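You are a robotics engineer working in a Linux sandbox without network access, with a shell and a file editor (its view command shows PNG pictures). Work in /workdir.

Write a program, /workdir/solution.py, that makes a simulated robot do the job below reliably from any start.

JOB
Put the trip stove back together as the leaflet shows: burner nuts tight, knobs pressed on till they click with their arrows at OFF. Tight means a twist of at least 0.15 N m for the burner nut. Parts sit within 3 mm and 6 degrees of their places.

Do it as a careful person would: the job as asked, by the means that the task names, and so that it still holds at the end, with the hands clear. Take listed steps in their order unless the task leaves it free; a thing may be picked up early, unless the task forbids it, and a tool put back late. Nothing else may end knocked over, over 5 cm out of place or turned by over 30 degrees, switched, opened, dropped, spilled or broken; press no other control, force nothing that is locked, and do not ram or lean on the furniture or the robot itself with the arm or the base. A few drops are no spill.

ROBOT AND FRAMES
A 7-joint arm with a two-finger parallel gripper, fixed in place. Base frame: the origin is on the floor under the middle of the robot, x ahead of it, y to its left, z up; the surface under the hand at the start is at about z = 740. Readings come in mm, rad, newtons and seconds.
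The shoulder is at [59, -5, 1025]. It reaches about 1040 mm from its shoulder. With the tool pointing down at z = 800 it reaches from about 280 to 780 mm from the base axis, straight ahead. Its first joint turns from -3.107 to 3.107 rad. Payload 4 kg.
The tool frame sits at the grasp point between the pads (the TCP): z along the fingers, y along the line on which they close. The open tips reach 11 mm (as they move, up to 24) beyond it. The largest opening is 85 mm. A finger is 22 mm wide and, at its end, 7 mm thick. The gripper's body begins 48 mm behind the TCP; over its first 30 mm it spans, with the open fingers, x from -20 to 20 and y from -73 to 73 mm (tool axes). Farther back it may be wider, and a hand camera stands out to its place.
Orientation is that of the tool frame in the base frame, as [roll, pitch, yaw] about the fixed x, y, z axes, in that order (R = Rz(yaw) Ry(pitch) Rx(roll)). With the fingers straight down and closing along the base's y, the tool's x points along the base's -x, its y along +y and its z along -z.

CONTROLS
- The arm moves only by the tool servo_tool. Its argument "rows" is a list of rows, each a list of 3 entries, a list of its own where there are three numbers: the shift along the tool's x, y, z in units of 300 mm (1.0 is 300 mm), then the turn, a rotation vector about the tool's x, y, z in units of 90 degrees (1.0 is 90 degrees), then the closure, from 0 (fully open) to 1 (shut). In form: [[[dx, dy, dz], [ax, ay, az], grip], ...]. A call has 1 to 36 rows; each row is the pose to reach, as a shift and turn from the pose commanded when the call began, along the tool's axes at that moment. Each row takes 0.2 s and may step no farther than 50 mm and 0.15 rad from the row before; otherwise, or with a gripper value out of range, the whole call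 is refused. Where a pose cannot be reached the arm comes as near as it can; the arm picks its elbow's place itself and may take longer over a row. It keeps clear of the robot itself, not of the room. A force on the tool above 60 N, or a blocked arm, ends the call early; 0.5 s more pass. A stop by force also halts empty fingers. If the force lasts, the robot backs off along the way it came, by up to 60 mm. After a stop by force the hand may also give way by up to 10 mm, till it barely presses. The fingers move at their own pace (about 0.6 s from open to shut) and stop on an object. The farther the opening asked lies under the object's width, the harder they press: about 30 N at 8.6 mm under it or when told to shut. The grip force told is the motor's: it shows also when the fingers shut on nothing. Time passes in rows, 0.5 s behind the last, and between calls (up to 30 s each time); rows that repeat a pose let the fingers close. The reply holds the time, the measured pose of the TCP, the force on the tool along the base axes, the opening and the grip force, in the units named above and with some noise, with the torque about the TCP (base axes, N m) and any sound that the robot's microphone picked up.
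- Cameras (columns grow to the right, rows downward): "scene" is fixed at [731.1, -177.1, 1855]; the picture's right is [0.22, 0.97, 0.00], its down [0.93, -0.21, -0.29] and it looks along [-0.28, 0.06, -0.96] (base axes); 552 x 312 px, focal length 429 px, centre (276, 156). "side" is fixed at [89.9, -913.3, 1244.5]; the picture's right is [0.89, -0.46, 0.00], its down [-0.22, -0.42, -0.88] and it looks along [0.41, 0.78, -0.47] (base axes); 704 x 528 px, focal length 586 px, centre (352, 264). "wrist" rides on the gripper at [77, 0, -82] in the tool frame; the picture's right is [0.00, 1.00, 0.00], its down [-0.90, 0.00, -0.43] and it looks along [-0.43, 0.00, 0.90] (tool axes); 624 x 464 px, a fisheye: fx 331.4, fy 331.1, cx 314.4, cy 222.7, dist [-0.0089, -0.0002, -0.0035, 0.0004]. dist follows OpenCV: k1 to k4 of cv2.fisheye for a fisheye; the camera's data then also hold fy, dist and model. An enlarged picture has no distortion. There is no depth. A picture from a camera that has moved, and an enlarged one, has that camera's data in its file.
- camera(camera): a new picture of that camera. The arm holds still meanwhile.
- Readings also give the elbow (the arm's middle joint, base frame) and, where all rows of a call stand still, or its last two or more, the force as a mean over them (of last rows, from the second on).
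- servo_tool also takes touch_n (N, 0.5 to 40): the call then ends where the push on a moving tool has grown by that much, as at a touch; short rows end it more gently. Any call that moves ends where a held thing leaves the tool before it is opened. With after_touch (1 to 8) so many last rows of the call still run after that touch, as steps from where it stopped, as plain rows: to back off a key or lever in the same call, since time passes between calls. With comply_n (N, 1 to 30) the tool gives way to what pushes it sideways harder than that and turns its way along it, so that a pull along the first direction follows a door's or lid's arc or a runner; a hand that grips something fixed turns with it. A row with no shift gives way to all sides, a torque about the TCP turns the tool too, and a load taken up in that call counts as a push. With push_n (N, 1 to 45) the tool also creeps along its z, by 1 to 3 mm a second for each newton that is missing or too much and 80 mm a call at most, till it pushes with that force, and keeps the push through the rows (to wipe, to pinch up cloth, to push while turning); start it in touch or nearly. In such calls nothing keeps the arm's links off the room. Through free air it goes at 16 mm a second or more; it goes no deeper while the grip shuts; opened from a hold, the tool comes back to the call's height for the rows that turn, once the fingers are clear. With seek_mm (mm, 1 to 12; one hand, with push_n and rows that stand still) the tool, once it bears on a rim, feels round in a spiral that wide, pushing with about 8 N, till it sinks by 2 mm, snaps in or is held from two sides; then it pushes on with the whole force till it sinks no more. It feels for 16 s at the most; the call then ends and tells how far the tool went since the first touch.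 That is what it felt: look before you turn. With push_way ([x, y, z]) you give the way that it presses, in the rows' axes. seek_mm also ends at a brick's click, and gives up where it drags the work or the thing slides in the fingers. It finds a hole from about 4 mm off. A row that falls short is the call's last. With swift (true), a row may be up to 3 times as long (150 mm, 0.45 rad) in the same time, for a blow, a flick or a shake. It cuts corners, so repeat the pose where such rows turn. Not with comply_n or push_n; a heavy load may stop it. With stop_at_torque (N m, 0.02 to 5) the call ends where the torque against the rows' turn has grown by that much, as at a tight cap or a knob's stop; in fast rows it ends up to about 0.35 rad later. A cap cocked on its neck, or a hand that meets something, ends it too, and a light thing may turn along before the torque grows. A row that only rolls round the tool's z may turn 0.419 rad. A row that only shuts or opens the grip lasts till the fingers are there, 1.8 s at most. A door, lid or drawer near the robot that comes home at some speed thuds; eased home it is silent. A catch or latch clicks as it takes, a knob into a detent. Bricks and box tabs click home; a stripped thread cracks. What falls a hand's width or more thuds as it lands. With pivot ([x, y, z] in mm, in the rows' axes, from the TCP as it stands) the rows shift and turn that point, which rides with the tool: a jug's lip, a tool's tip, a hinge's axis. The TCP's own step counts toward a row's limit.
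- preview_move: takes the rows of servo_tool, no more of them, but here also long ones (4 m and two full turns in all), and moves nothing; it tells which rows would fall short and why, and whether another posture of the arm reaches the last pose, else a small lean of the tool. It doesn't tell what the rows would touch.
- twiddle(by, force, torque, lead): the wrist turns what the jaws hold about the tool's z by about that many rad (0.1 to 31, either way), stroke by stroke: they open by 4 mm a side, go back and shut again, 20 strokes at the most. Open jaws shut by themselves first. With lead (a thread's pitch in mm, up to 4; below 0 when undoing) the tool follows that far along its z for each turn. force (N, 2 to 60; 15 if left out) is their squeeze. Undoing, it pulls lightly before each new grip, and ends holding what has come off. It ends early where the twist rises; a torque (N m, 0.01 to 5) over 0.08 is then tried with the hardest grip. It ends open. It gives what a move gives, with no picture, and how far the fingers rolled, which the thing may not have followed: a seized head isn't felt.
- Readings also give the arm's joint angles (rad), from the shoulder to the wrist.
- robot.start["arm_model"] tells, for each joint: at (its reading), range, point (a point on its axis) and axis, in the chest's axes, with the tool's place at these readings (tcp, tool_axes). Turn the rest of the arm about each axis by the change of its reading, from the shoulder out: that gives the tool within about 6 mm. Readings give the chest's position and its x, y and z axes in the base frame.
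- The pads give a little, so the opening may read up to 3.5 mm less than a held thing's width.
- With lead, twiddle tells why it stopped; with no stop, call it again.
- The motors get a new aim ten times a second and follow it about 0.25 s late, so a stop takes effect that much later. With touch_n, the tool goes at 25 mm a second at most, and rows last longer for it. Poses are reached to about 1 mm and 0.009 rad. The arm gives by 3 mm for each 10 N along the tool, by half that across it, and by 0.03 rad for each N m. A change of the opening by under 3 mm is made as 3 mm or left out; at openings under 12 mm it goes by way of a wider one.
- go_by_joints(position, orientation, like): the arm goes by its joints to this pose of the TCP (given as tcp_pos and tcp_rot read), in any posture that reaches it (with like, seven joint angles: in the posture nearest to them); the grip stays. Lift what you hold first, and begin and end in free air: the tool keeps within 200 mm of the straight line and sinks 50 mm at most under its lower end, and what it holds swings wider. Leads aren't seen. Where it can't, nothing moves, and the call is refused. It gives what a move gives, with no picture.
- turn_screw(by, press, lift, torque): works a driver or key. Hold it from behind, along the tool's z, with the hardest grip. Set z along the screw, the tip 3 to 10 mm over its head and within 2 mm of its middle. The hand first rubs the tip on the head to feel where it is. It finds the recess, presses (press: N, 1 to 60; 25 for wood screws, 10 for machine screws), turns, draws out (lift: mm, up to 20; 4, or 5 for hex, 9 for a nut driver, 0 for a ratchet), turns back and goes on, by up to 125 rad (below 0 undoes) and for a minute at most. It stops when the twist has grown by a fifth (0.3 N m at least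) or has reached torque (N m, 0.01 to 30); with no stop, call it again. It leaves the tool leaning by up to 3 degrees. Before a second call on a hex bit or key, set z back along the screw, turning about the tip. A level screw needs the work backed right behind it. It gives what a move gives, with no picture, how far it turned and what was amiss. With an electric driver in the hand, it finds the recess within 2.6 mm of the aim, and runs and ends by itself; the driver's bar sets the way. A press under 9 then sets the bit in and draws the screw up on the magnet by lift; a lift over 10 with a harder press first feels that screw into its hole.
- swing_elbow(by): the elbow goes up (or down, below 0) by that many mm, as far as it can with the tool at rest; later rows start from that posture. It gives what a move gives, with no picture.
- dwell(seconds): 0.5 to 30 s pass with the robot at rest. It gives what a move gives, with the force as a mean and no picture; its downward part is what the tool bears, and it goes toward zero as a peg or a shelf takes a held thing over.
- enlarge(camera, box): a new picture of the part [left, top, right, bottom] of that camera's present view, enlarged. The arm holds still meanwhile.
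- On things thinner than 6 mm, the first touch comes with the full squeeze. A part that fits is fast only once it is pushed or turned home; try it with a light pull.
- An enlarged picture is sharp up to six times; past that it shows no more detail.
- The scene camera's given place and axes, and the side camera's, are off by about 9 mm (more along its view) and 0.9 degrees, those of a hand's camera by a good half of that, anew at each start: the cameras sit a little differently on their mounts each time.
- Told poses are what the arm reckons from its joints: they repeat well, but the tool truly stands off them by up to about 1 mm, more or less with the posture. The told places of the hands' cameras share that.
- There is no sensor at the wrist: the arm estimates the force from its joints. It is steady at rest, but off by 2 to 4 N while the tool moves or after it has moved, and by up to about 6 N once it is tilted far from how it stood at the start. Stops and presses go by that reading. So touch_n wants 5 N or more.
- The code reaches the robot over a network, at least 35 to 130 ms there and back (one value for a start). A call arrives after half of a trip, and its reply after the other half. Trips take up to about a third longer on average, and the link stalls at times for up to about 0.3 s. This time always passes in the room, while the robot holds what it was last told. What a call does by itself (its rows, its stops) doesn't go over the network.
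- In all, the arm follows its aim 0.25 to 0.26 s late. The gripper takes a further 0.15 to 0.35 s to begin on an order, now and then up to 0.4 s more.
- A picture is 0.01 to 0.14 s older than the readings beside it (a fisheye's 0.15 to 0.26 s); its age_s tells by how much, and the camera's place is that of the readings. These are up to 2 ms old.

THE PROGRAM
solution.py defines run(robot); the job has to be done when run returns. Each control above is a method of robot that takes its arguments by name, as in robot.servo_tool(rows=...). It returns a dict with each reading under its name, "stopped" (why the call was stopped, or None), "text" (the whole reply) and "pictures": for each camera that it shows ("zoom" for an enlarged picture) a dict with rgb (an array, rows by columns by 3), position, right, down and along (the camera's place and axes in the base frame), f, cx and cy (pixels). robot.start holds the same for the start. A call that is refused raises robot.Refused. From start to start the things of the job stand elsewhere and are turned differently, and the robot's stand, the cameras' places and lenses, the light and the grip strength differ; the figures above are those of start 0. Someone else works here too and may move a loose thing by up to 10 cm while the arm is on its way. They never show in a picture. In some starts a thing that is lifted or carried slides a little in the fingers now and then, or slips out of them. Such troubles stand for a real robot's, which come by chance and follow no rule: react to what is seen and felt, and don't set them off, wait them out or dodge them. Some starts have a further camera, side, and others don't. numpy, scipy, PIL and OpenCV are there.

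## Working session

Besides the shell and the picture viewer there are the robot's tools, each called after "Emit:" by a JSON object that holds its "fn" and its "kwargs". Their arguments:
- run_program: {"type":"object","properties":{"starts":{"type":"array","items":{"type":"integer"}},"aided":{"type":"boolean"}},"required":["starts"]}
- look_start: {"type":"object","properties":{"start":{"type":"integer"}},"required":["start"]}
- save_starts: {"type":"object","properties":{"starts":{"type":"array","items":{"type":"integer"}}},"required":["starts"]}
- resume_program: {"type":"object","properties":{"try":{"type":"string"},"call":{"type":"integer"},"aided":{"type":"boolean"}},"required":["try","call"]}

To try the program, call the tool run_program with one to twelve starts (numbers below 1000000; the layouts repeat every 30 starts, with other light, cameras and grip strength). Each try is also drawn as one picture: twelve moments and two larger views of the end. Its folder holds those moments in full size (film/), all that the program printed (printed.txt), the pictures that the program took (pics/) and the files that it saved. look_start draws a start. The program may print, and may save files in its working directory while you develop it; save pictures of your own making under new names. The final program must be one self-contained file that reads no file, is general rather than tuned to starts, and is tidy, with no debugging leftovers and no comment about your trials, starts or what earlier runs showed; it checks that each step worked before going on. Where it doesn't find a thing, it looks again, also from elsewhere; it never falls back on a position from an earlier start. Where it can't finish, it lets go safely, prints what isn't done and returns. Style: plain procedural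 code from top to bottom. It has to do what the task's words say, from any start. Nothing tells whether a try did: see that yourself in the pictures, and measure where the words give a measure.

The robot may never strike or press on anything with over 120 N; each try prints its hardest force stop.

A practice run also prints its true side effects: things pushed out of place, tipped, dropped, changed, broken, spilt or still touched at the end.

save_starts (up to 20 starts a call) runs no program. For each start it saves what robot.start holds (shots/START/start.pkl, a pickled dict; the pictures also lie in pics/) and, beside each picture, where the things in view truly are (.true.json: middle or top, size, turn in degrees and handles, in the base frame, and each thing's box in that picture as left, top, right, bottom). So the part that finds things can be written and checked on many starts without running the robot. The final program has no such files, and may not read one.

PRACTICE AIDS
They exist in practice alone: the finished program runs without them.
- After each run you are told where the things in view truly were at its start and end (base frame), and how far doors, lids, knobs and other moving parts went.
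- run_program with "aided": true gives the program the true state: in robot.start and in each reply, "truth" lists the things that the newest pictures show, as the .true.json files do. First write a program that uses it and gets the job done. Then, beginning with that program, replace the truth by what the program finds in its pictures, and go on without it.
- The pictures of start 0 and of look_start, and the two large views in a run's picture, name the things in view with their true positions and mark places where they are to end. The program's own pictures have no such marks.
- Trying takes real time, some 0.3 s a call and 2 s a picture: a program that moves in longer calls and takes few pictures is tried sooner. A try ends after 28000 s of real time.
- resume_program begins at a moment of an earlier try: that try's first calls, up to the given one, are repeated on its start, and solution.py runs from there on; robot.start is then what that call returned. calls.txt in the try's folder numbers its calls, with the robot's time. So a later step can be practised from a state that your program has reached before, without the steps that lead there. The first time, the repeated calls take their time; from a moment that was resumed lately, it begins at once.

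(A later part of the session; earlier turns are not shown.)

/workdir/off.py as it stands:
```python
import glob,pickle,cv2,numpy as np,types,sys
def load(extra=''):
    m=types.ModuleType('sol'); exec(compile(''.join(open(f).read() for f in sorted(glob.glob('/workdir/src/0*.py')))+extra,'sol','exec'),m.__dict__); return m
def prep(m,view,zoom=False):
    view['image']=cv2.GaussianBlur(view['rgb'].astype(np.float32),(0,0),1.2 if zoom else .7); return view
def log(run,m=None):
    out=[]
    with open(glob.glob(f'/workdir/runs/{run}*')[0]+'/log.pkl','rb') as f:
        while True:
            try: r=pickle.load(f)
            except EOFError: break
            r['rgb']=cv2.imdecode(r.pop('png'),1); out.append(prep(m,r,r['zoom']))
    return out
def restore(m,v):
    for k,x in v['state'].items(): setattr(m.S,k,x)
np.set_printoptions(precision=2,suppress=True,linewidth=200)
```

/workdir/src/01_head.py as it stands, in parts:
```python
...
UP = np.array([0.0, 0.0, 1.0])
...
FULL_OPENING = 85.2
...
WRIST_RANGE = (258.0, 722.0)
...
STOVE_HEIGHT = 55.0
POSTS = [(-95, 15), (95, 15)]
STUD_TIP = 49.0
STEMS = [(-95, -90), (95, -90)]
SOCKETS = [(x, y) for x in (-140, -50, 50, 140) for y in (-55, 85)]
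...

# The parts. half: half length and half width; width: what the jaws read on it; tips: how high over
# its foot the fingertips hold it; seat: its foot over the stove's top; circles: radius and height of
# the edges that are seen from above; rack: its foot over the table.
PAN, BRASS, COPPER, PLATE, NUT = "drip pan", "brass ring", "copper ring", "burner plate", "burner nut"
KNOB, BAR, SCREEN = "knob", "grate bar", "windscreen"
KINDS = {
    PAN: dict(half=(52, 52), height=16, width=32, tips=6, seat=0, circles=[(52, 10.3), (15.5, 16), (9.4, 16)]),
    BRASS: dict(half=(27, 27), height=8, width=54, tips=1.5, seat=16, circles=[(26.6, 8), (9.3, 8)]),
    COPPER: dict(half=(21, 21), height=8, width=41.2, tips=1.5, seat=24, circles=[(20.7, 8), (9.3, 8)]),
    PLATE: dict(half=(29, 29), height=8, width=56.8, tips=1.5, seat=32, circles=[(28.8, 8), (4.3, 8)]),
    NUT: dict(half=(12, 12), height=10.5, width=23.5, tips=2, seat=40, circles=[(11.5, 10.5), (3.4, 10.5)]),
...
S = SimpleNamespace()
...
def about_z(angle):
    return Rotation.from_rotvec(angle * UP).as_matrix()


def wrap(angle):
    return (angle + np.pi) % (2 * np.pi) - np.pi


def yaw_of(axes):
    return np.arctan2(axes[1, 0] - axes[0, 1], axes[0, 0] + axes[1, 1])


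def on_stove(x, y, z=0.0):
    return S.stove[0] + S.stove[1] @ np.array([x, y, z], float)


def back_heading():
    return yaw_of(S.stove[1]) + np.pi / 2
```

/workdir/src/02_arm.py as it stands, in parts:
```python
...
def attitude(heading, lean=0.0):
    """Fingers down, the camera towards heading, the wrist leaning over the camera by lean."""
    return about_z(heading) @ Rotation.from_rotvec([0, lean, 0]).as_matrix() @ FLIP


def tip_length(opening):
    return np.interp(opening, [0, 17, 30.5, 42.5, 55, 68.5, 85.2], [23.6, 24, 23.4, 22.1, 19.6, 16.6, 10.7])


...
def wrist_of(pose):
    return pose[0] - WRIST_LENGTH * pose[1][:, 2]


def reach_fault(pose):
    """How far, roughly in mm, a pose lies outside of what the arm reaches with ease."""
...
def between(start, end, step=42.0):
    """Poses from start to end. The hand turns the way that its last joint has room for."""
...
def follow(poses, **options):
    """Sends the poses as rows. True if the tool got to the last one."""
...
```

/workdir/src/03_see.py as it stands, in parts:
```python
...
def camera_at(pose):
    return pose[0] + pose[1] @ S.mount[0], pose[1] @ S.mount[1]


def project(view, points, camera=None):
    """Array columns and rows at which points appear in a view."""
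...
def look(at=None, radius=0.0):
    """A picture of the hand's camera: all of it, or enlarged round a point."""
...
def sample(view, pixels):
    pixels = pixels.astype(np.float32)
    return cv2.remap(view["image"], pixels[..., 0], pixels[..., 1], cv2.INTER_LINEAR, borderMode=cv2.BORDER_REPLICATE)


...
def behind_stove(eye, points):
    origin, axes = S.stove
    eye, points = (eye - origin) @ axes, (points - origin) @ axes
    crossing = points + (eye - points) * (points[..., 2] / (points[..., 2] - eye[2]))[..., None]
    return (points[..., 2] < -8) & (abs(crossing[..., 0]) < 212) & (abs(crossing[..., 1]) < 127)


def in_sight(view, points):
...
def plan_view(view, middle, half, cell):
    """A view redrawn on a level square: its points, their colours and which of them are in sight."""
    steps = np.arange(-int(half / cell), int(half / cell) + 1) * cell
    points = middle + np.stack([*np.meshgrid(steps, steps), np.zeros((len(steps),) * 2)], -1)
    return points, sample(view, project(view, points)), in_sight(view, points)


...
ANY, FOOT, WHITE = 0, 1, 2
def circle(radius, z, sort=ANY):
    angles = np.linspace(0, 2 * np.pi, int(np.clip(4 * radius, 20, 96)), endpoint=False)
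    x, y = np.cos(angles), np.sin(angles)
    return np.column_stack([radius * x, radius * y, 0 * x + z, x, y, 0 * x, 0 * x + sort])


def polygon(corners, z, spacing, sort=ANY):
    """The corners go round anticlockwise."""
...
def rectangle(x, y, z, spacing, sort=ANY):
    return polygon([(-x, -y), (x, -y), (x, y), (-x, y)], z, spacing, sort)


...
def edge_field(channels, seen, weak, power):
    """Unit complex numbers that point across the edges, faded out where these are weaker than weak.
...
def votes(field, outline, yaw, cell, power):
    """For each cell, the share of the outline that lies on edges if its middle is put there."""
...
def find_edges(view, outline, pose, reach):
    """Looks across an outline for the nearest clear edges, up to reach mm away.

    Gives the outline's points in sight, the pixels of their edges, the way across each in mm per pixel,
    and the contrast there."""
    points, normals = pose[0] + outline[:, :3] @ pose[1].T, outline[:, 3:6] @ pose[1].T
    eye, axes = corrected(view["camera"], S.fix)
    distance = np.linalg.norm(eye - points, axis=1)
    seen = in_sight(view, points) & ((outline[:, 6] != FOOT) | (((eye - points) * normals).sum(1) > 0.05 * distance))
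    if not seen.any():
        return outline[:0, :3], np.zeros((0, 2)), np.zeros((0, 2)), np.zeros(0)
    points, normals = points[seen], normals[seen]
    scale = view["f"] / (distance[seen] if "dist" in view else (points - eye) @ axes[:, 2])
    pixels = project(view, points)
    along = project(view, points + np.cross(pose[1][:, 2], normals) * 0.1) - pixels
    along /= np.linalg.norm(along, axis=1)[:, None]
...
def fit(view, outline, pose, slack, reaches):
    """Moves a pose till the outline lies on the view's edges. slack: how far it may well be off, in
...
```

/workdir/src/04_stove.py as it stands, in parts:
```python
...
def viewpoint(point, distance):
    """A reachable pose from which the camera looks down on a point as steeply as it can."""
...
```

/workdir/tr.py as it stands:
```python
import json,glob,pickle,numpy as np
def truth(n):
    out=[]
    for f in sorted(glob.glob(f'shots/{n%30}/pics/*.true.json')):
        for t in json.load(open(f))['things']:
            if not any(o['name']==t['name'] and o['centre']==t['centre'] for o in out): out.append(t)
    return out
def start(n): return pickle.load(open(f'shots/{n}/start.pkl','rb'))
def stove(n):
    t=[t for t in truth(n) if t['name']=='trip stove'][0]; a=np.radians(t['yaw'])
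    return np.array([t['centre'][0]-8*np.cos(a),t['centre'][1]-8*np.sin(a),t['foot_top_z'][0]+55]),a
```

View /workdir/v/a.png

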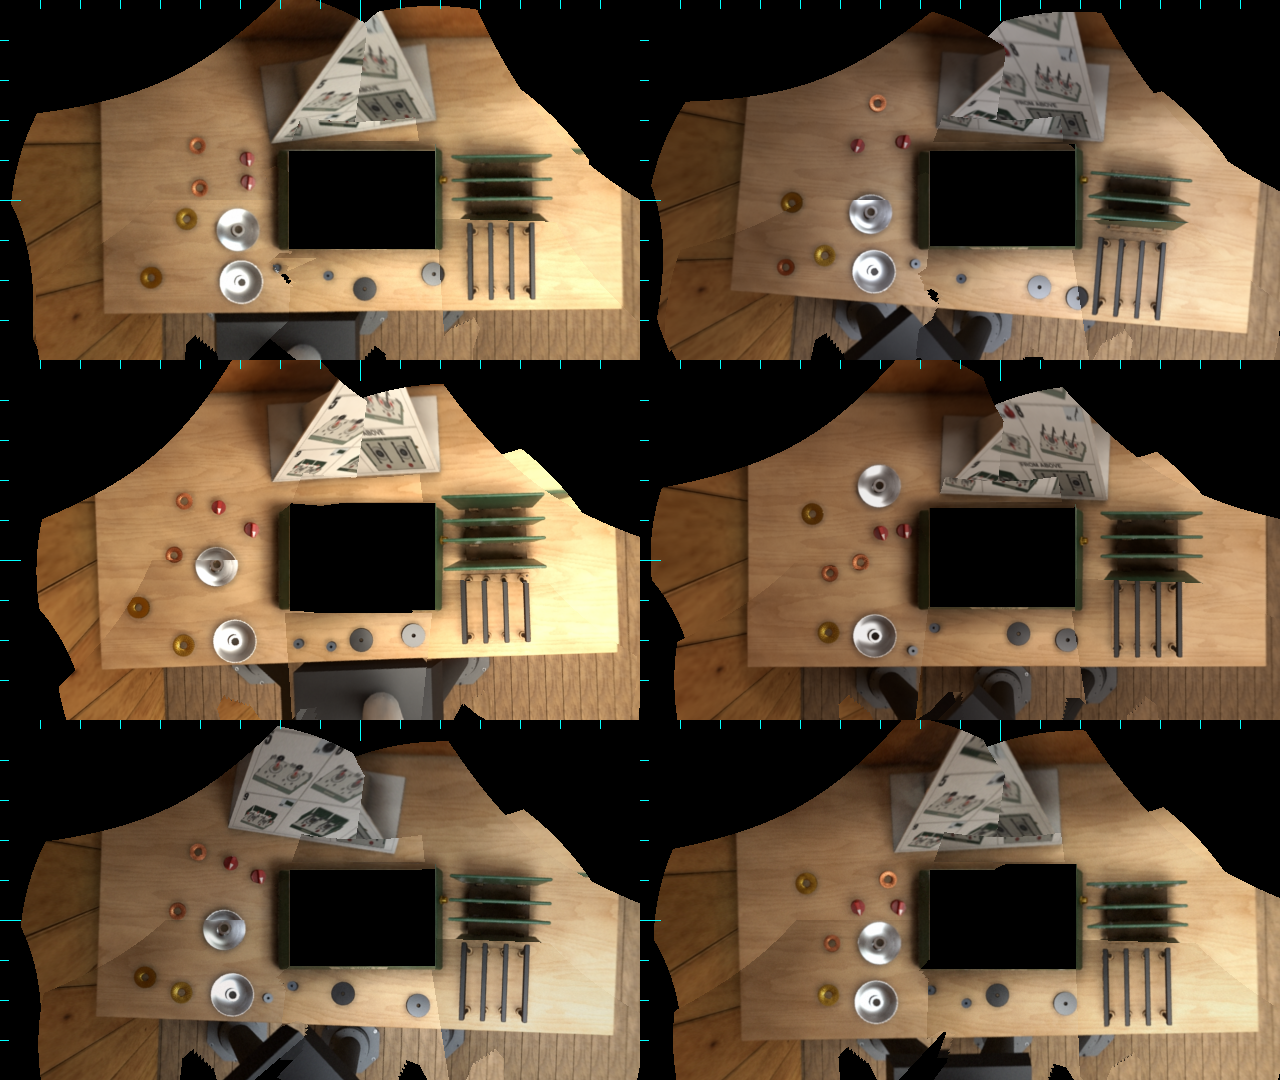

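```bash
cd /workdir && cat >> src/05_parts.py <<'EOF'
EOF
cat > src/05_parts.py <<'EOF'


# ---------------------------------------------------------------- finding the parts

def outline_of(kind):
    spec = KINDS[kind]
    if "circles" not in spec:
        return rectangle(*spec["half"], spec["height"] - 1, 2.5)
    rings = [circle(radius, z) for radius, z in spec["circles"]]
    return np.vstack(rings if kind == PAN else rings + [circle(spec["circles"][0][0], 0, FOOT)])


OUTLINES = {kind: outline_of(kind) for kind in KINDS}
RIMS = {kind: circle(*spec["circles"][0]) if "circles" in spec else OUTLINES[kind] for kind, spec in KINDS.items()}
ARROW = polygon([(-15.5, 0), (-2.3, -3.85), (-2.3, 3.85)], 24.5, 1, WHITE)
KNOB_OUTLINE = np.vstack([OUTLINES[KNOB], ARROW])


def colours_at(view, pose, points):
    """The colours, against the stove's white, of those of a part's points that are in sight."""
    points = pose[0] + points @ pose[1].T
    return ((sample(view, project(view, points)[None])[0] + 2) / S.white)[in_sight(view, points)]


def right_colour(view, kind, pose):
    rim = RIMS[kind]
    colours = colours_at(view, pose, rim[:, :3] - rim[:, 3:6] * 0.3 * KINDS[kind]["half"][1])
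    if not len(colours):
        return False
    red, blue = np.median(colours[:, ::2] / colours[:, 1:2], axis=0)
    return {PAN: red < 1.5 and blue > 0.65, BRASS: blue < 0.65, COPPER: red > 1.2 and blue < 0.8,
            KNOB: red > 1.35 and blue > 0.74, SCREEN: red < 0.92}.get(kind, 0.85 < red < 1.27 and blue > 0.8)


def arrow_pose(view, pose):
    """A knob's pose, turned so that the arrow in the model lies on the white one."""
    def contrast(axes):
        white = colours_at(view, (pose[0], axes), np.array([[-x, y, 24.5] for x in (4, 6, 8, 10) for y in (-1, 0, 1)]))
        red = colours_at(view, (pose[0], axes), np.array([[x, y, 24.5] for x in (1, 5, 9) for y in (-2, 2)]))
        return np.mean(white[:, 1]) - np.mean(red[:, 1]) if len(white) > 6 and len(red) else -1

    axes = max((pose[1] @ about_z(turn) for turn in np.arange(0, 2 * np.pi, 0.07)), key=contrast)
    return fit(view, KNOB_OUTLINE, (pose[0], axes), (1, 1, 0, 0, 0, 0.1), (1.5, 0.8))


def find_kind(view, kind, middle, half, yaws=(0.0,), least=0.52):
    """Upright parts of a kind that stand at the level of middle, within half of it; the best first."""
    rim = RIMS[kind]
    distance = np.linalg.norm(middle + rim[0, 2] * UP - view["camera"][0])
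    cell = float(np.clip(distance / 280, 0.7, 1.3))
    points, colours, seen = plan_view(view, middle + rim[0, 2] * UP, half + KINDS[kind]["half"][0] + 3, cell)
    field = edge_field(cv2.GaussianBlur(np.log(colours + 20), (0, 0), 0.8), seen, 0.02, 2)
    scores = np.array([votes(field, rim, yaw, cell, 2) for yaw in yaws])
    score = scores.max(0) * (np.linalg.norm((points - middle)[..., :2], axis=-1) <= half)
    rows, columns = np.nonzero((score >= least) & (score >= cv2.dilate(score, np.ones((9, 9)))))
    found = []
    for row, column in sorted(zip(rows, columns), key=lambda at: -score[at])[:60]:
        pose = points[row, column] - rim[0, 2] * UP, about_z(yaws[scores[:, row, column].argmax()])
        part = dict(kind=kind, pose=pose, score=score[row, column], distance=np.linalg.norm(pose[0] - view["camera"][0]))
        if not any(overlap(part, other) for other in found) and right_colour(view, kind, pose):
            slack = (2, 2, 0, 0, 0, 0) if "circles" in KINDS[kind] else (5, 2, 0, 0, 0, 0.03)
            part["pose"] = fit(view, OUTLINES[kind], pose, slack, (2.0, 1.0))
            found.append(part)
    return found


def footprint(kind, pose):
    """A part as a box with rounded corners: x, y, yaw, half sizes without the rounding, rounding, top."""
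    length, width = KINDS[kind]["half"]
    return [*pose[0][:2], yaw_of(pose[1]), length - width, 0, width, pose[0][2] + KINDS[kind]["height"]]


def side_distance(points, boxes):
    """How far each of the points lies beside each of the boxes."""
    boxes = np.array(boxes, float)
    way = (points[..., 0, None] - boxes[:, 0] + 1j * (points[..., 1, None] - boxes[:, 1])) * np.exp(-1j * boxes[:, 2])
    x, y = abs(way.real) - boxes[:, 3], abs(way.imag) - boxes[:, 4]
    return np.hypot(x.clip(0), y.clip(0)) + np.minimum(np.maximum(x, y), 0) - boxes[:, 5]


def overlap(part, other):
    room = KINDS[part["kind"]]["half"][1] + (12 if part["kind"] == other["kind"] and "rack" in KINDS[part["kind"]] else -4)
    return side_distance(part["pose"][0], [footprint(other["kind"], other["pose"])])[0] < room


def missing(kind):
    return (4 if "rack" in KINDS[kind] else 2) - sum(part["kind"] == kind for part in S.mounted)


def table_point(point, kind=PAN):
    """The point under this one at which a loose part's foot lies."""
    return np.array([point[0], point[1], S.stove[0][2] - STOVE_HEIGHT + KINDS[kind].get("rack", 0)])


def note_parts(view, kinds, middle, half):
    """Brings the list of loose parts up to date with what a view shows round a point of the table."""
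    for kind in [kind for kind in kinds if missing(kind)]:
        yaws = np.arange(0, np.pi, 0.04) if "rack" in KINDS[kind] else (0.0,)
        for part in find_kind(view, kind, table_point(middle, kind), half, yaws, 0.42 if "rack" in KINDS[kind] else 0.52):
            if side_distance(part["pose"][0], [stove_boxes()[0]])[0] > 0:
                note(part)


def note(part):
    rivals = [other for other in S.loose if overlap(part, other) or overlap(other, part)]
    if all(KINDS[other["kind"]]["half"][0] <= KINDS[part["kind"]]["half"][0] + 3 and trust(other) <= trust(part)
           or KINDS[other["kind"]]["half"][0] < 0.7 * KINDS[part["kind"]]["half"][0] for other in rivals):
        S.loose = [other for other in S.loose if not any(other is rival for rival in rivals)] + [part]


def trust(part):
    return part["score"] - part["distance"] / 1000


def forget(part):
    S.loose = [other for other in S.loose if other is not part]


def find_leaflet(views):
    """The middle of the leaflet's lower edge and its axes: a grey patch that no view sees through."""
    grey = None
    for view in views:
        points, colours, seen = plan_view(view, on_stove(0, 260, -STOVE_HEIGHT), 480, 4.0)
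        ratio = np.where(seen, np.minimum((colours[..., 2] + 2) / (colours[..., 0] + 2) * S.white[0] / S.white[2], 0.9), 9)
        grey = ratio if grey is None else np.minimum(grey, ratio)
    field = edge_field(cv2.GaussianBlur(np.minimum(grey, 0.9).astype(np.float32), (0, 0), 1.2), grey < 9, 0.02, 1)
    behind = (points - S.stove[0]) @ S.stove[1][:, 1] > 190
    best = 0.15, (on_stove(0, 140, -STOVE_HEIGHT), S.stove[1]), 330
    for yaw in yaw_of(S.stove[1]) + np.arange(-0.5, 0.5, 0.04):
        score = votes(field, rectangle(208, 95, 0, 6), yaw, 4.0, 1) * behind
        cell = np.unravel_index(score.argmax(), score.shape)
        if score[cell] > best[0]:
            best = score[cell], (points[cell] - about_z(yaw) @ [0, 95, 0], about_z(yaw)), 215
    S.leaflet = best[1:]


def survey(kinds, again=False):
    """Looks over the table from above; again: from other places than the first time."""
    views = []
    for x, y, z, distance, half in SECOND_SURVEY if again else FIRST_SURVEY:
        racks = z > 0
        if racks and not any("rack" in KINDS[kind] for kind in kinds):
            continue
        travel(viewpoint(on_stove(x, y, z), distance))
        views.append(look())
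        note_parts(views[-1], [kind for kind in kinds if ("rack" in KINDS[kind]) == racks], on_stove(x, y), half)
    return views
EOF
python3 - <<'EOF'
s=open('/workdir/src/01_head.py').read()
s=s.replace('''
# The parts.''','''
# Points round the stove to look down on (x, y, z), from how far, and how far round them to search.
FIRST_SURVEY = [(345, 40, 60, 260, 170), (340, -140, 15, 260, 170), (20, -190, -55, 330, 290),
                (-380, -140, -55, 350, 290), (-400, 140, -55, 350, 290)]
SECOND_SURVEY = [(-290, 230, -55, 300, 260), (-500, 0, -55, 300, 260), (-220, -200, -55, 300, 260),
                 (150, -200, -55, 300, 260), (400, -80, 15, 300, 260), (380, 120, 60, 260, 220)]

# The parts.''')
open('/workdir/src/01_head.py','w').write(s)
EOF
cat > src/06_plan.py <<'EOF'


# ---------------------------------------------------------------- keeping clear of things

def stove_boxes():
    local = [(0, 0, 208, 123, 2, 0), (218, 40, 6, 20, 2, -8), (0, 112, 198, 6, 2, 24)]
    local += [(x, y, 5, 6, 3, 24) for x in (-200.5, 200.5) for y in (-79, 100)]
    local += [(x, y, 0, 0, 9, 12) for x, y in SOCKETS] + [(x, y, 0, 0, 4, 13) for x, y in STEMS]
    local += [(x, y, 0, 0, radius, top) for x, y in POSTS for radius, top in ((9, 32), (3, STUD_TIP))]
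    return [[*on_stove(x, y)[:2], yaw_of(S.stove[1]), a, b, rounding, S.stove[0][2] + top]
            for x, y, a, b, rounding, top in local]


def obstacles(but=None):
    parts = [part for part in S.loose + S.mounted if part is not but]
    racks = [[*part["pose"][0][:2], yaw_of(part["pose"][1]), 80, 16, 10, part["pose"][0][2] + 22]
             for part in S.loose if "rack" in KINDS[part["kind"]]]
    return np.array(stove_boxes() + racks + [footprint(part["kind"], part["pose"]) for part in parts])


def hand_shape(opening, held=None):
    """Balls (x, y, z, radius) in the tool's frame that fill the hand and the part that it holds."""
    half, tip = opening / 2, tip_length(opening)
    finger = [(x, half + 3.5, tip - 3.5, 4) for x in (-7.5, 0, 7.5)] + [(x, half + 4.5, tip - 20, 5.5) for x in (-6, 6)]
    finger += [(x, half + 9, tip - 40, 9) for x in (-4, 4)]
    finger += [(0, half + 19, tip - 54, 14), (0, 34 + 0.27 * opening, -60, 18), (0, 20, -68, 22)]
    balls = [(x, side * y, z, radius) for x, y, z, radius in finger for side in (-1, 1)]
    balls += [(0, 0, -115, 46), (0, 0, -175, 48), (0, 0, -240, 52), (0, 0, -310, 65), (*(S.mount[0] - 10 * UP), 28)]
    if held is not None:
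        rim = RIMS[held["kind"]][::5, :3] * [1, 1, 0]
        balls += [(*point, 2) for point in held["grip"][0] + (np.vstack([rim, rim / 2]) + 2 * UP) @ held["grip"][1].T]
    return np.array(balls, float)


def ball_places(poses, shape):
    return np.array([position + shape[:, :3] @ axes.T for position, axes in poses])


def room_gap(poses, shape):
    """The least distance to the leaflet and to the end of the stretch of table that is looked over."""
    places = ball_places(poses, shape)
    (origin, axes), half = S.leaflet
    x, y, z = np.moveaxis((places - origin) @ axes, -1, 0)
    leaflet = np.maximum.reduce([abs(x) - half, (0.5 * z - y) / 1.12, y - 200, z - 290])
    return (np.minimum(leaflet, 650 + (places - S.stove[0]) @ S.stove[1][:, 0]) - shape[:, 3]).min()


def clearance(poses, shape, boxes):
    places = ball_places(poses, shape)
    beside, over = side_distance(places, boxes), places[..., 2, None] - boxes[:, 6]
    gaps = np.hypot(beside.clip(0), over.clip(0)) + np.minimum(np.maximum(beside, over), 0) - shape[:, 3, None]
    return min(gaps.min(), room_gap(poses, shape))


def route(stops, shape, margin=16.0):
    """Poses through the stops, raised where something is in the way and kept within reach."""
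    poses = [stops[0]] + [pose for a, b in zip(stops, stops[1:]) for pose in between(a, b, 14)]
    places, boxes = ball_places(poses, shape), obstacles()
    room = (shape[:, 3, None] + margin) ** 2 - side_distance(places, boxes).clip(0) ** 2
    floors = np.where(room > 0, boxes[:, 6] + np.sqrt(room.clip(0)), 0).max(-1)
    floors = np.maximum(floors, S.stove[0][2] - STOVE_HEIGHT + margin + shape[:, 3])
    heights = np.array([pose[0][2] for pose in poses]) + (floors - places[..., 2]).max(1).clip(0)
    heights = np.array([heights[max(0, i - 4):i + 5].max() for i in range(len(poses))])
    heights = np.minimum(np.maximum.accumulate(heights), np.maximum.accumulate(heights[::-1])[::-1])
    path = []
    for i in [*range(0, len(poses) - 1, 3), len(poses) - 1]:
        position, axes = np.array([*poses[i][0][:2], heights[i]]), poses[i][1]
        span = wrist_of((position, axes)) - S.shoulder
        limits = np.sqrt(np.maximum(np.square(WRIST_RANGE) - span[2] ** 2, 170 ** 2))
        position[:2] += span[:2] * (np.clip(np.hypot(*span[:2]), *limits) / np.hypot(*span[:2]) - 1)
        path.append((position, axes))
    return path + [stops[-1]]


def travel(goal, held=None):
    """Takes the hand, with what it holds, to a pose by a way that is free. True if it got there."""
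    shape = hand_shape(max(S.now["grip_width"], (1 - S.closure) * FULL_OPENING), held)
    ends = [(pose[0] - S.stove[0]) @ S.stove[1] for pose in (S.aim, goal)]
    choices = [[S.aim, goal]]
    for (x, y, z), axes in zip(ends, (S.aim[1], goal[1])):
        if y > 40:
            choices += [[S.aim, (on_stove(x + shift, 20, z), axes), goal] for shift in (0, -50)]
    paths = [route(stops, shape) for stops in choices]
    path = min(paths, key=lambda poses: len(poses) + max(0, 30 - room_gap(poses[2:-2] or poses, shape)))
    rows = []
    for pose in path:
        last = rows[-1] if rows else S.aim
        if np.linalg.norm(pose[0] - last[0]) + 100 * np.linalg.norm(pose[1] - last[1]) > 0.01:
            rows += between(last, pose, 46)
    return follow(rows + [goal] * 2)


def holding(kind, pose, heading, lean):
    """The tool's pose that holds an upright part, with the lowest corner of the fingertips at the set height."""
    spec, axes = KINDS[kind], attitude(heading, lean)
    aside = np.clip(20 * lean, -4, 4) if spec["height"] < 12 else 0
    tips = pose[0] + about_z(heading) @ [-aside, 0, spec["tips"] + 11 * abs(np.sin(lean))]
    return tips - axes[:, 2] * tip_length(spec["width"]), axes


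def grip_of(tool, pose):
    """A part's pose in the tool's frame."""
    return (pose[0] - tool[0]) @ tool[1], tool[1].T @ pose[1]


def carrying(pose, grip):
    """The tool's pose that puts a gripped part at a pose."""
    axes = pose[1] @ grip[1].T
    return pose[0] - axes @ grip[0], axes


def lifted(pose, height):
    return pose[0] + height * UP, pose[1]


def plan_grasp(part, place, avoid=()):
    """The best way to take a part and set it at its place: the tool's pose at the part, the opening to
    come with, and the part's pose as it is taken and as it is to stand."""
    kind, (position, axes) = part["kind"], part["pose"]
    spec = KINDS[kind]
    if "rack" in spec:
        ways = [(yaw_of(axes) + a, yaw_of(place[1]) + b) for a in (0, np.pi) for b in (0, np.pi)]
    elif kind == KNOB:
        ways = [(yaw_of(axes) + turn, yaw_of(place[1]) + turn) for turn in np.arange(-3, 3, 0.2)]
    else:
        ways = [(back_heading() + turn, back_heading()) for turn in np.arange(-3, 3, 0.2)]
    boxes, lift = obstacles(part), 125 if kind == SCREEN else 70
    best = (np.inf,)
    for heading, final in ways:
        taken, placed = (position, about_z(heading)), (place[0], about_z(final))
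        for lean in sorted(np.arange(-0.48, 0.41, 0.04), key=abs):
            pick, put = holding(kind, taken, heading, lean), holding(kind, placed, final, lean)
            cost = 60 * abs(lean) + 3 * abs(wrap(heading - final)) + 4 * abs(wrap(final - back_heading()))
            cost += 20 * sum(abs(wrap(heading - other)) < 0.5 for other in avoid)
            cost += 10 * sum(reach_fault(pose) for pose in (pick, lifted(pick, lift), put, lifted(put, 70)))
            for spare in (16, 11, 7):
                if cost >= best[0]:
                    break
                opening = spec["width"] + spare
                gap = clearance([pick, lifted(pick, 30)], hand_shape(opening), boxes)
                gap = min(gap, clearance([put], hand_shape(spec["width"] + 8)[10:], boxes))
                total = cost + (16 - spare) + 0.5 * max(0, 20 - gap) + 10 * max(0, 5 - gap)
                if total < best[0]:
                    best = total, pick, opening, taken, placed
    return best[1:]


def hover(pick, part):
    """A pose over a grasp from which the camera sees all of the part."""
    rim = part["pose"][0] + RIMS[part["kind"]][:, :3] @ part["pose"][1].T
    shape, boxes = hand_shape(KINDS[part["kind"]]["width"] + 16), obstacles()
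    choices = [(pick[0] + height * UP - back * pick[1][:, 0] * [1, 1, 0], pick[1])
               for height in (65, 90, 125) for back in (0, 25, 50)]
    return min(choices, key=lambda pose: 10 * reach_fault(pose) + 0.05 * np.linalg.norm(pose[0] - pick[0])
               + 60 * behind_stove(camera_at(pose)[0], rim).mean() + max(0, 15 - clearance([pose], shape, boxes)))
EOF
cat > x2.py <<'EOF'
from off import *
import tr,time
m=load(); S=m.S
for n in (5,12,13,23,22,6):
    L=log(f'011_start{n}',m); restore(m,L[8]); T=tr.truth(n); S.loose=[]; t0=time.time()
    P=np.array([m.on_stove(x,y) for x in (-180,-20,20,180) for y in (-30,0,30,55)])
    S.white=np.median(m.sample(L[1],m.project(L[1],P)[None])[0],0)
    for v,(x,y,z,d,h) in zip(L[8:13],m.FIRST_SURVEY):
        m.note_parts(v,[k for k in m.KINDS if ('rack' in m.KINDS[k])==(z>0)],m.on_stove(x,y),h)
    m.find_leaflet(L[8:13]+L[1:6]); (o,a),h=S.leaflet
    print('==',n,round(time.time()-t0,1),'leaflet',(o-S.stove[0])@S.stove[1],np.degrees(m.yaw_of(a)-m.yaw_of(S.stove[1])).round(),h)
    for k in m.KINDS:
        out=[]
        for p in S.loose:
            if p['kind']==k:
                near=min(T,key=lambda t:np.hypot(*(t['centre'][:2]-p['pose'][0][:2]))); e=p['pose'][0][:2]-near['centre'][:2]
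                out.append('%s %.2f%s'%(((p['pose'][0]-S.stove[0])@S.stove[1])[:2].round(),p['score'],' e%.1f'%np.hypot(*e) if np.hypot(*e)<15 else ''))
        print('  ',k,len(out),out)
EOF
python3 x2.py
```

```text
== 5 14.0 leaflet [-18.83 173.59 -55.  ] 8.0 215
   drip pan 2 ['[-302. -202.] 0.93 e2.2', '[-308.  -75.] 0.90 e1.2']
   brass ring 2 ['[-521. -192.] 0.97 e0.7', '[-434.  -48.] 0.96 e0.9']
   copper ring 2 ['[-400.   28.] 0.94 e1.0', '[-408.  137.] 0.84 e5.2']
   burner plate 2 ['[  12. -220.] 0.97 e1.2', '[ 181. -184.] 0.87 e1.5']
   burner nut 2 ['[ -77. -187.] 0.93', '[-201. -168.] 0.85']
   knob 2 ['[-284.   40.] 0.70', '[-285.  105.] 0.70']
   grate bar 4 ['[ 413. -151.] 0.96 e1.2', '[ 330. -150.] 0.94 e1.0', '[ 371. -151.] 0.93 e0.8', '[ 288. -150.] 0.92 e1.0']
   windscreen 4 ['[352.  47.] 0.89', '[352.  14.] 0.89 e3.7', '[351.  90.] 0.87 e2.2', '[355. -38.] 0.84 e2.4']
== 12 13.3 leaflet [ 47.36 166.42 -55.  ] -6.0 215
   drip pan 2 ['[-321. -176.] 0.91 e3.5', '[-327.  -34.] 0.90 e1.4']
   brass ring 3 ['[-439. -138.] 0.95 e1.7', '[-533. -163.] 0.54 e4.7', '[-519.   -5.] 0.98 e0.5']
   copper ring 1 ['[-309.  241.] 0.90 e0.9']
   burner plate 1 ['[  96. -215.] 0.85 e0.7']
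   burner nut 3 ['[ -95. -196.] 0.94', '[-209. -159.] 0.87', '[-108. -316.] 0.54']
   knob 3 ['[-251. -278.] 0.52', '[-358.  137.] 0.84', '[-246.  146.] 0.78']
   grate bar 7 ['[204. 133.] 0.50', '[ 347. -186.] 0.93 e0.4', '[ 263. -179.] 0.92 e1.4', '[ 305. -183.] 0.91 e1.1', '[ 388. -190.] 0.91 e0.8', '[212. -45.] 0.44', '[ 238. -270.] 0.42']
   windscreen 4 ['[349.  12.] 0.92', '[346. -21.] 0.91 e4.6', '[349.  53.] 0.86 e2.0', '[342. -72.] 0.82 e3.2']
== 13 13.5 leaflet [-12.01 212.57 -55.  ] 3.0 215
   drip pan 2 ['[-317. -200.] 0.92 e0.7', '[-360.  -16.] 0.92 e1.1']
   brass ring 3 ['[-441. -211.] 0.97 e0.9', '[-552. -118.] 0.85 e1.4', '[-441.  142.] 0.66 e6.9']
   copper ring 2 ['[-465.   15.] 0.95 e0.3', '[-357.  138.] 0.63']
   burner plate 2 ['[   3. -197.] 0.97 e0.6', '[ 130. -186.] 0.83 e1.3']
   burner nut 2 ['[ -71. -212.] 0.91', '[-150. -206.] 0.88']
   knob 1 ['[-278.   81.] 0.71']
   grate bar 4 ['[ 401. -115.] 0.97 e3.3', '[ 276. -119.] 0.96 e2.3', '[ 318. -116.] 0.94 e0.7', '[ 360. -140.] 0.74']
   windscreen 3 ['[340.  83.] 0.90', '[340.  -1.] 0.89 e1.8', '[340.  48.] 0.84 e3.0']
== 23 13.6 leaflet [ 56.54 159.64 -55.  ] -3.0 215
   drip pan 2 ['[-317. -187.] 0.94 e2.9', '[-305.  184.] 0.91 e0.9']
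   brass ring 5 ['[   3. -325.] 0.62', '[-430. -179.] 0.97 e3.3', '[-354.   -7.] 0.62 e5.5', '[-432.  -36.] 0.60 e9.4', '[-468.  116.] 0.97 e1.5']
   copper ring 0 []
   burner plate 2 ['[  45. -183.] 0.97 e1.6', '[ 165. -199.] 0.92 e1.9']
   burner nut 3 ['[-161. -169.] 0.87', '[-224. -223.] 0.88', '[-311. -328.] 0.52']
   knob 2 ['[-301.   70.] 0.76', '[-248.   76.] 0.71']
   grate bar 5 ['[204. 135.] 0.58', '[ 424. -143.] 0.95 e2.8', '[ 383. -143.] 0.92 e1.9', '[ 341. -143.] 0.91 e2.5', '[ 300. -143.] 0.91 e2.4']
   windscreen 3 ['[369.  22.] 0.93 e1.4', '[369.  55.] 0.93', '[365. -29.] 0.85 e3.6']
== 22 13.8 leaflet [-122.34  201.11  -55.  ] -8.0 215
   drip pan 2 ['[-323. -184.] 0.92 e0.5', '[-343.  -22.] 0.92 e3.0']
   brass ring 2 ['[-536. -142.] 0.97 e0.9', '[-447. -179.] 0.96 e0.2']
   copper ring 3 ['[-190. -277.] 0.55', '[-457.   25.] 0.91 e3.0', '[-406.  170.] 0.75 e1.8']
   burner plate 2 ['[ -42. -183.] 0.98 e1.3', '[ 142. -212.] 0.92 e2.4']
   burner nut 4 ['[-165. -164.] 0.86', '[-235. -193.] 0.89', '[-342. -299.] 0.52', '[-183.  293.] 0.54']
   knob 2 ['[-326.  143.] 0.91', '[-259.  111.] 0.73']
   grate bar 7 ['[ 397. -156.] 0.94 e0.6', '[ 314. -152.] 0.93 e0.7', '[ 272. -151.] 0.93 e1.0', '[ 355. -154.] 0.90 e0.8', '[ 287. -241.] 0.48', '[212. -46.] 0.45', '[ 463. -248.] 0.44']
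   windscreen 4 ['[345.  11.] 0.93 e2.7', '[346.  44.] 0.93', '[350.  86.] 0.85 e2.2', '[345. -40.] 0.83 e2.6']
== 6 13.4 leaflet [-54.57 180.15 -55.  ] 3.0 215
   drip pan 2 ['[-314. -202.] 0.92 e0.6', '[-305.  -59.] 0.88 e0.3']
   brass ring 2 ['[-430. -186.] 0.93 e0.5', '[-484.   93.] 0.96 e1.9']
   copper ring 3 ['[ -62. -309.] 0.54', '[-421.  -59.] 0.86 e1.0', '[-283.  103.] 0.90 e1.7']
   burner plate 2 ['[  -7. -186.] 0.97 e0.6', '[ 160. -207.] 0.84 e1.6']
   burner nut 2 ['[ -82. -205.] 0.93', '[-170. -174.] 0.85']
   knob 2 ['[-357.   36.] 0.73', '[-259.   36.] 0.70']
   grate bar 5 ['[366.  83.] 0.58', '[ 403. -160.] 0.95 e0.8', '[ 320. -161.] 0.94 e0.3', '[ 361. -161.] 0.93 e0.5', '[ 278. -161.] 0.91 e1.5']
   windscreen 4 ['[340.  37.] 0.88', '[340.   4.] 0.84 e4.5', '[342. -47.] 0.80 e2.3', '[324.  78.] 0.59']
```

```bash
cd /workdir && python3 - <<'EOF'
from off import *
m=load(); S=m.S; ims=[]
for n in (13,23,6):
    L=log(f'011_start{n}',m); restore(m,L[8]); ims.append(L[8]['rgb'])
    P=np.array([m.on_stove(x,y) for x in (-180,-20,20,180) for y in (-30,0,30,55)])
    S.white=np.median(m.sample(L[1],m.project(L[1],P)[None])[0],0)
    rc=m.right_colour; m.right_colour=lambda *a:True
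    for p in m.find_kind(L[8],m.SCREEN,m.table_point(m.on_stove(345,40),m.SCREEN),170,np.arange(0,3.14,.04),.4)[:6]:
        rim=m.RIMS[m.SCREEN]; c=m.colours_at(L[8],p['pose'],rim[:,:3]-rim[:,3:6]*.9); print(n,((p['pose'][0]-S.stove[0])@S.stove[1])[:2].round(),round(p['score'],2),np.median(c[:,::2]/c[:,1:2],0))
    m.right_colour=rc
cv2.imwrite('v/a.png',np.hstack(ims)[...,::-1])
EOF
```

```text
13 [336. 124.] 0.92 [0.94 0.71]
13 [340.  83.] 0.9 [0.83 0.72]
13 [340.  -1.] 0.89 [0.87 0.7 ]
13 [340.  48.] 0.84 [0.78 0.7 ]
13 [ 395. -101.] 0.75 [1.12 0.87]
13 [ 288. -104.] 0.7 [1.09 0.92]
23 [369.  22.] 0.93 [0.84 0.77]
23 [369.  55.] 0.93 [0.8  0.78]
23 [369.  97.] 0.9 [0.93 0.76]
23 [365. -29.] 0.85 [0.99 0.79]
23 [ 343. -120.] 0.78 [1.14 0.88]
23 [201. 125.] 0.75 [1.07 0.94]
6 [340.  37.] 0.88 [0.79 0.78]
6 [340.   4.] 0.84 [0.8  0.79]
6 [342. -47.] 0.8 [0.93 0.8 ]
6 [339.  78.] 0.72 [0.93 0.78]
6 [236.   2.] 0.71 [0.93 0.75]
6 [ 323. -121.] 0.6 [1.05 0.93]
```

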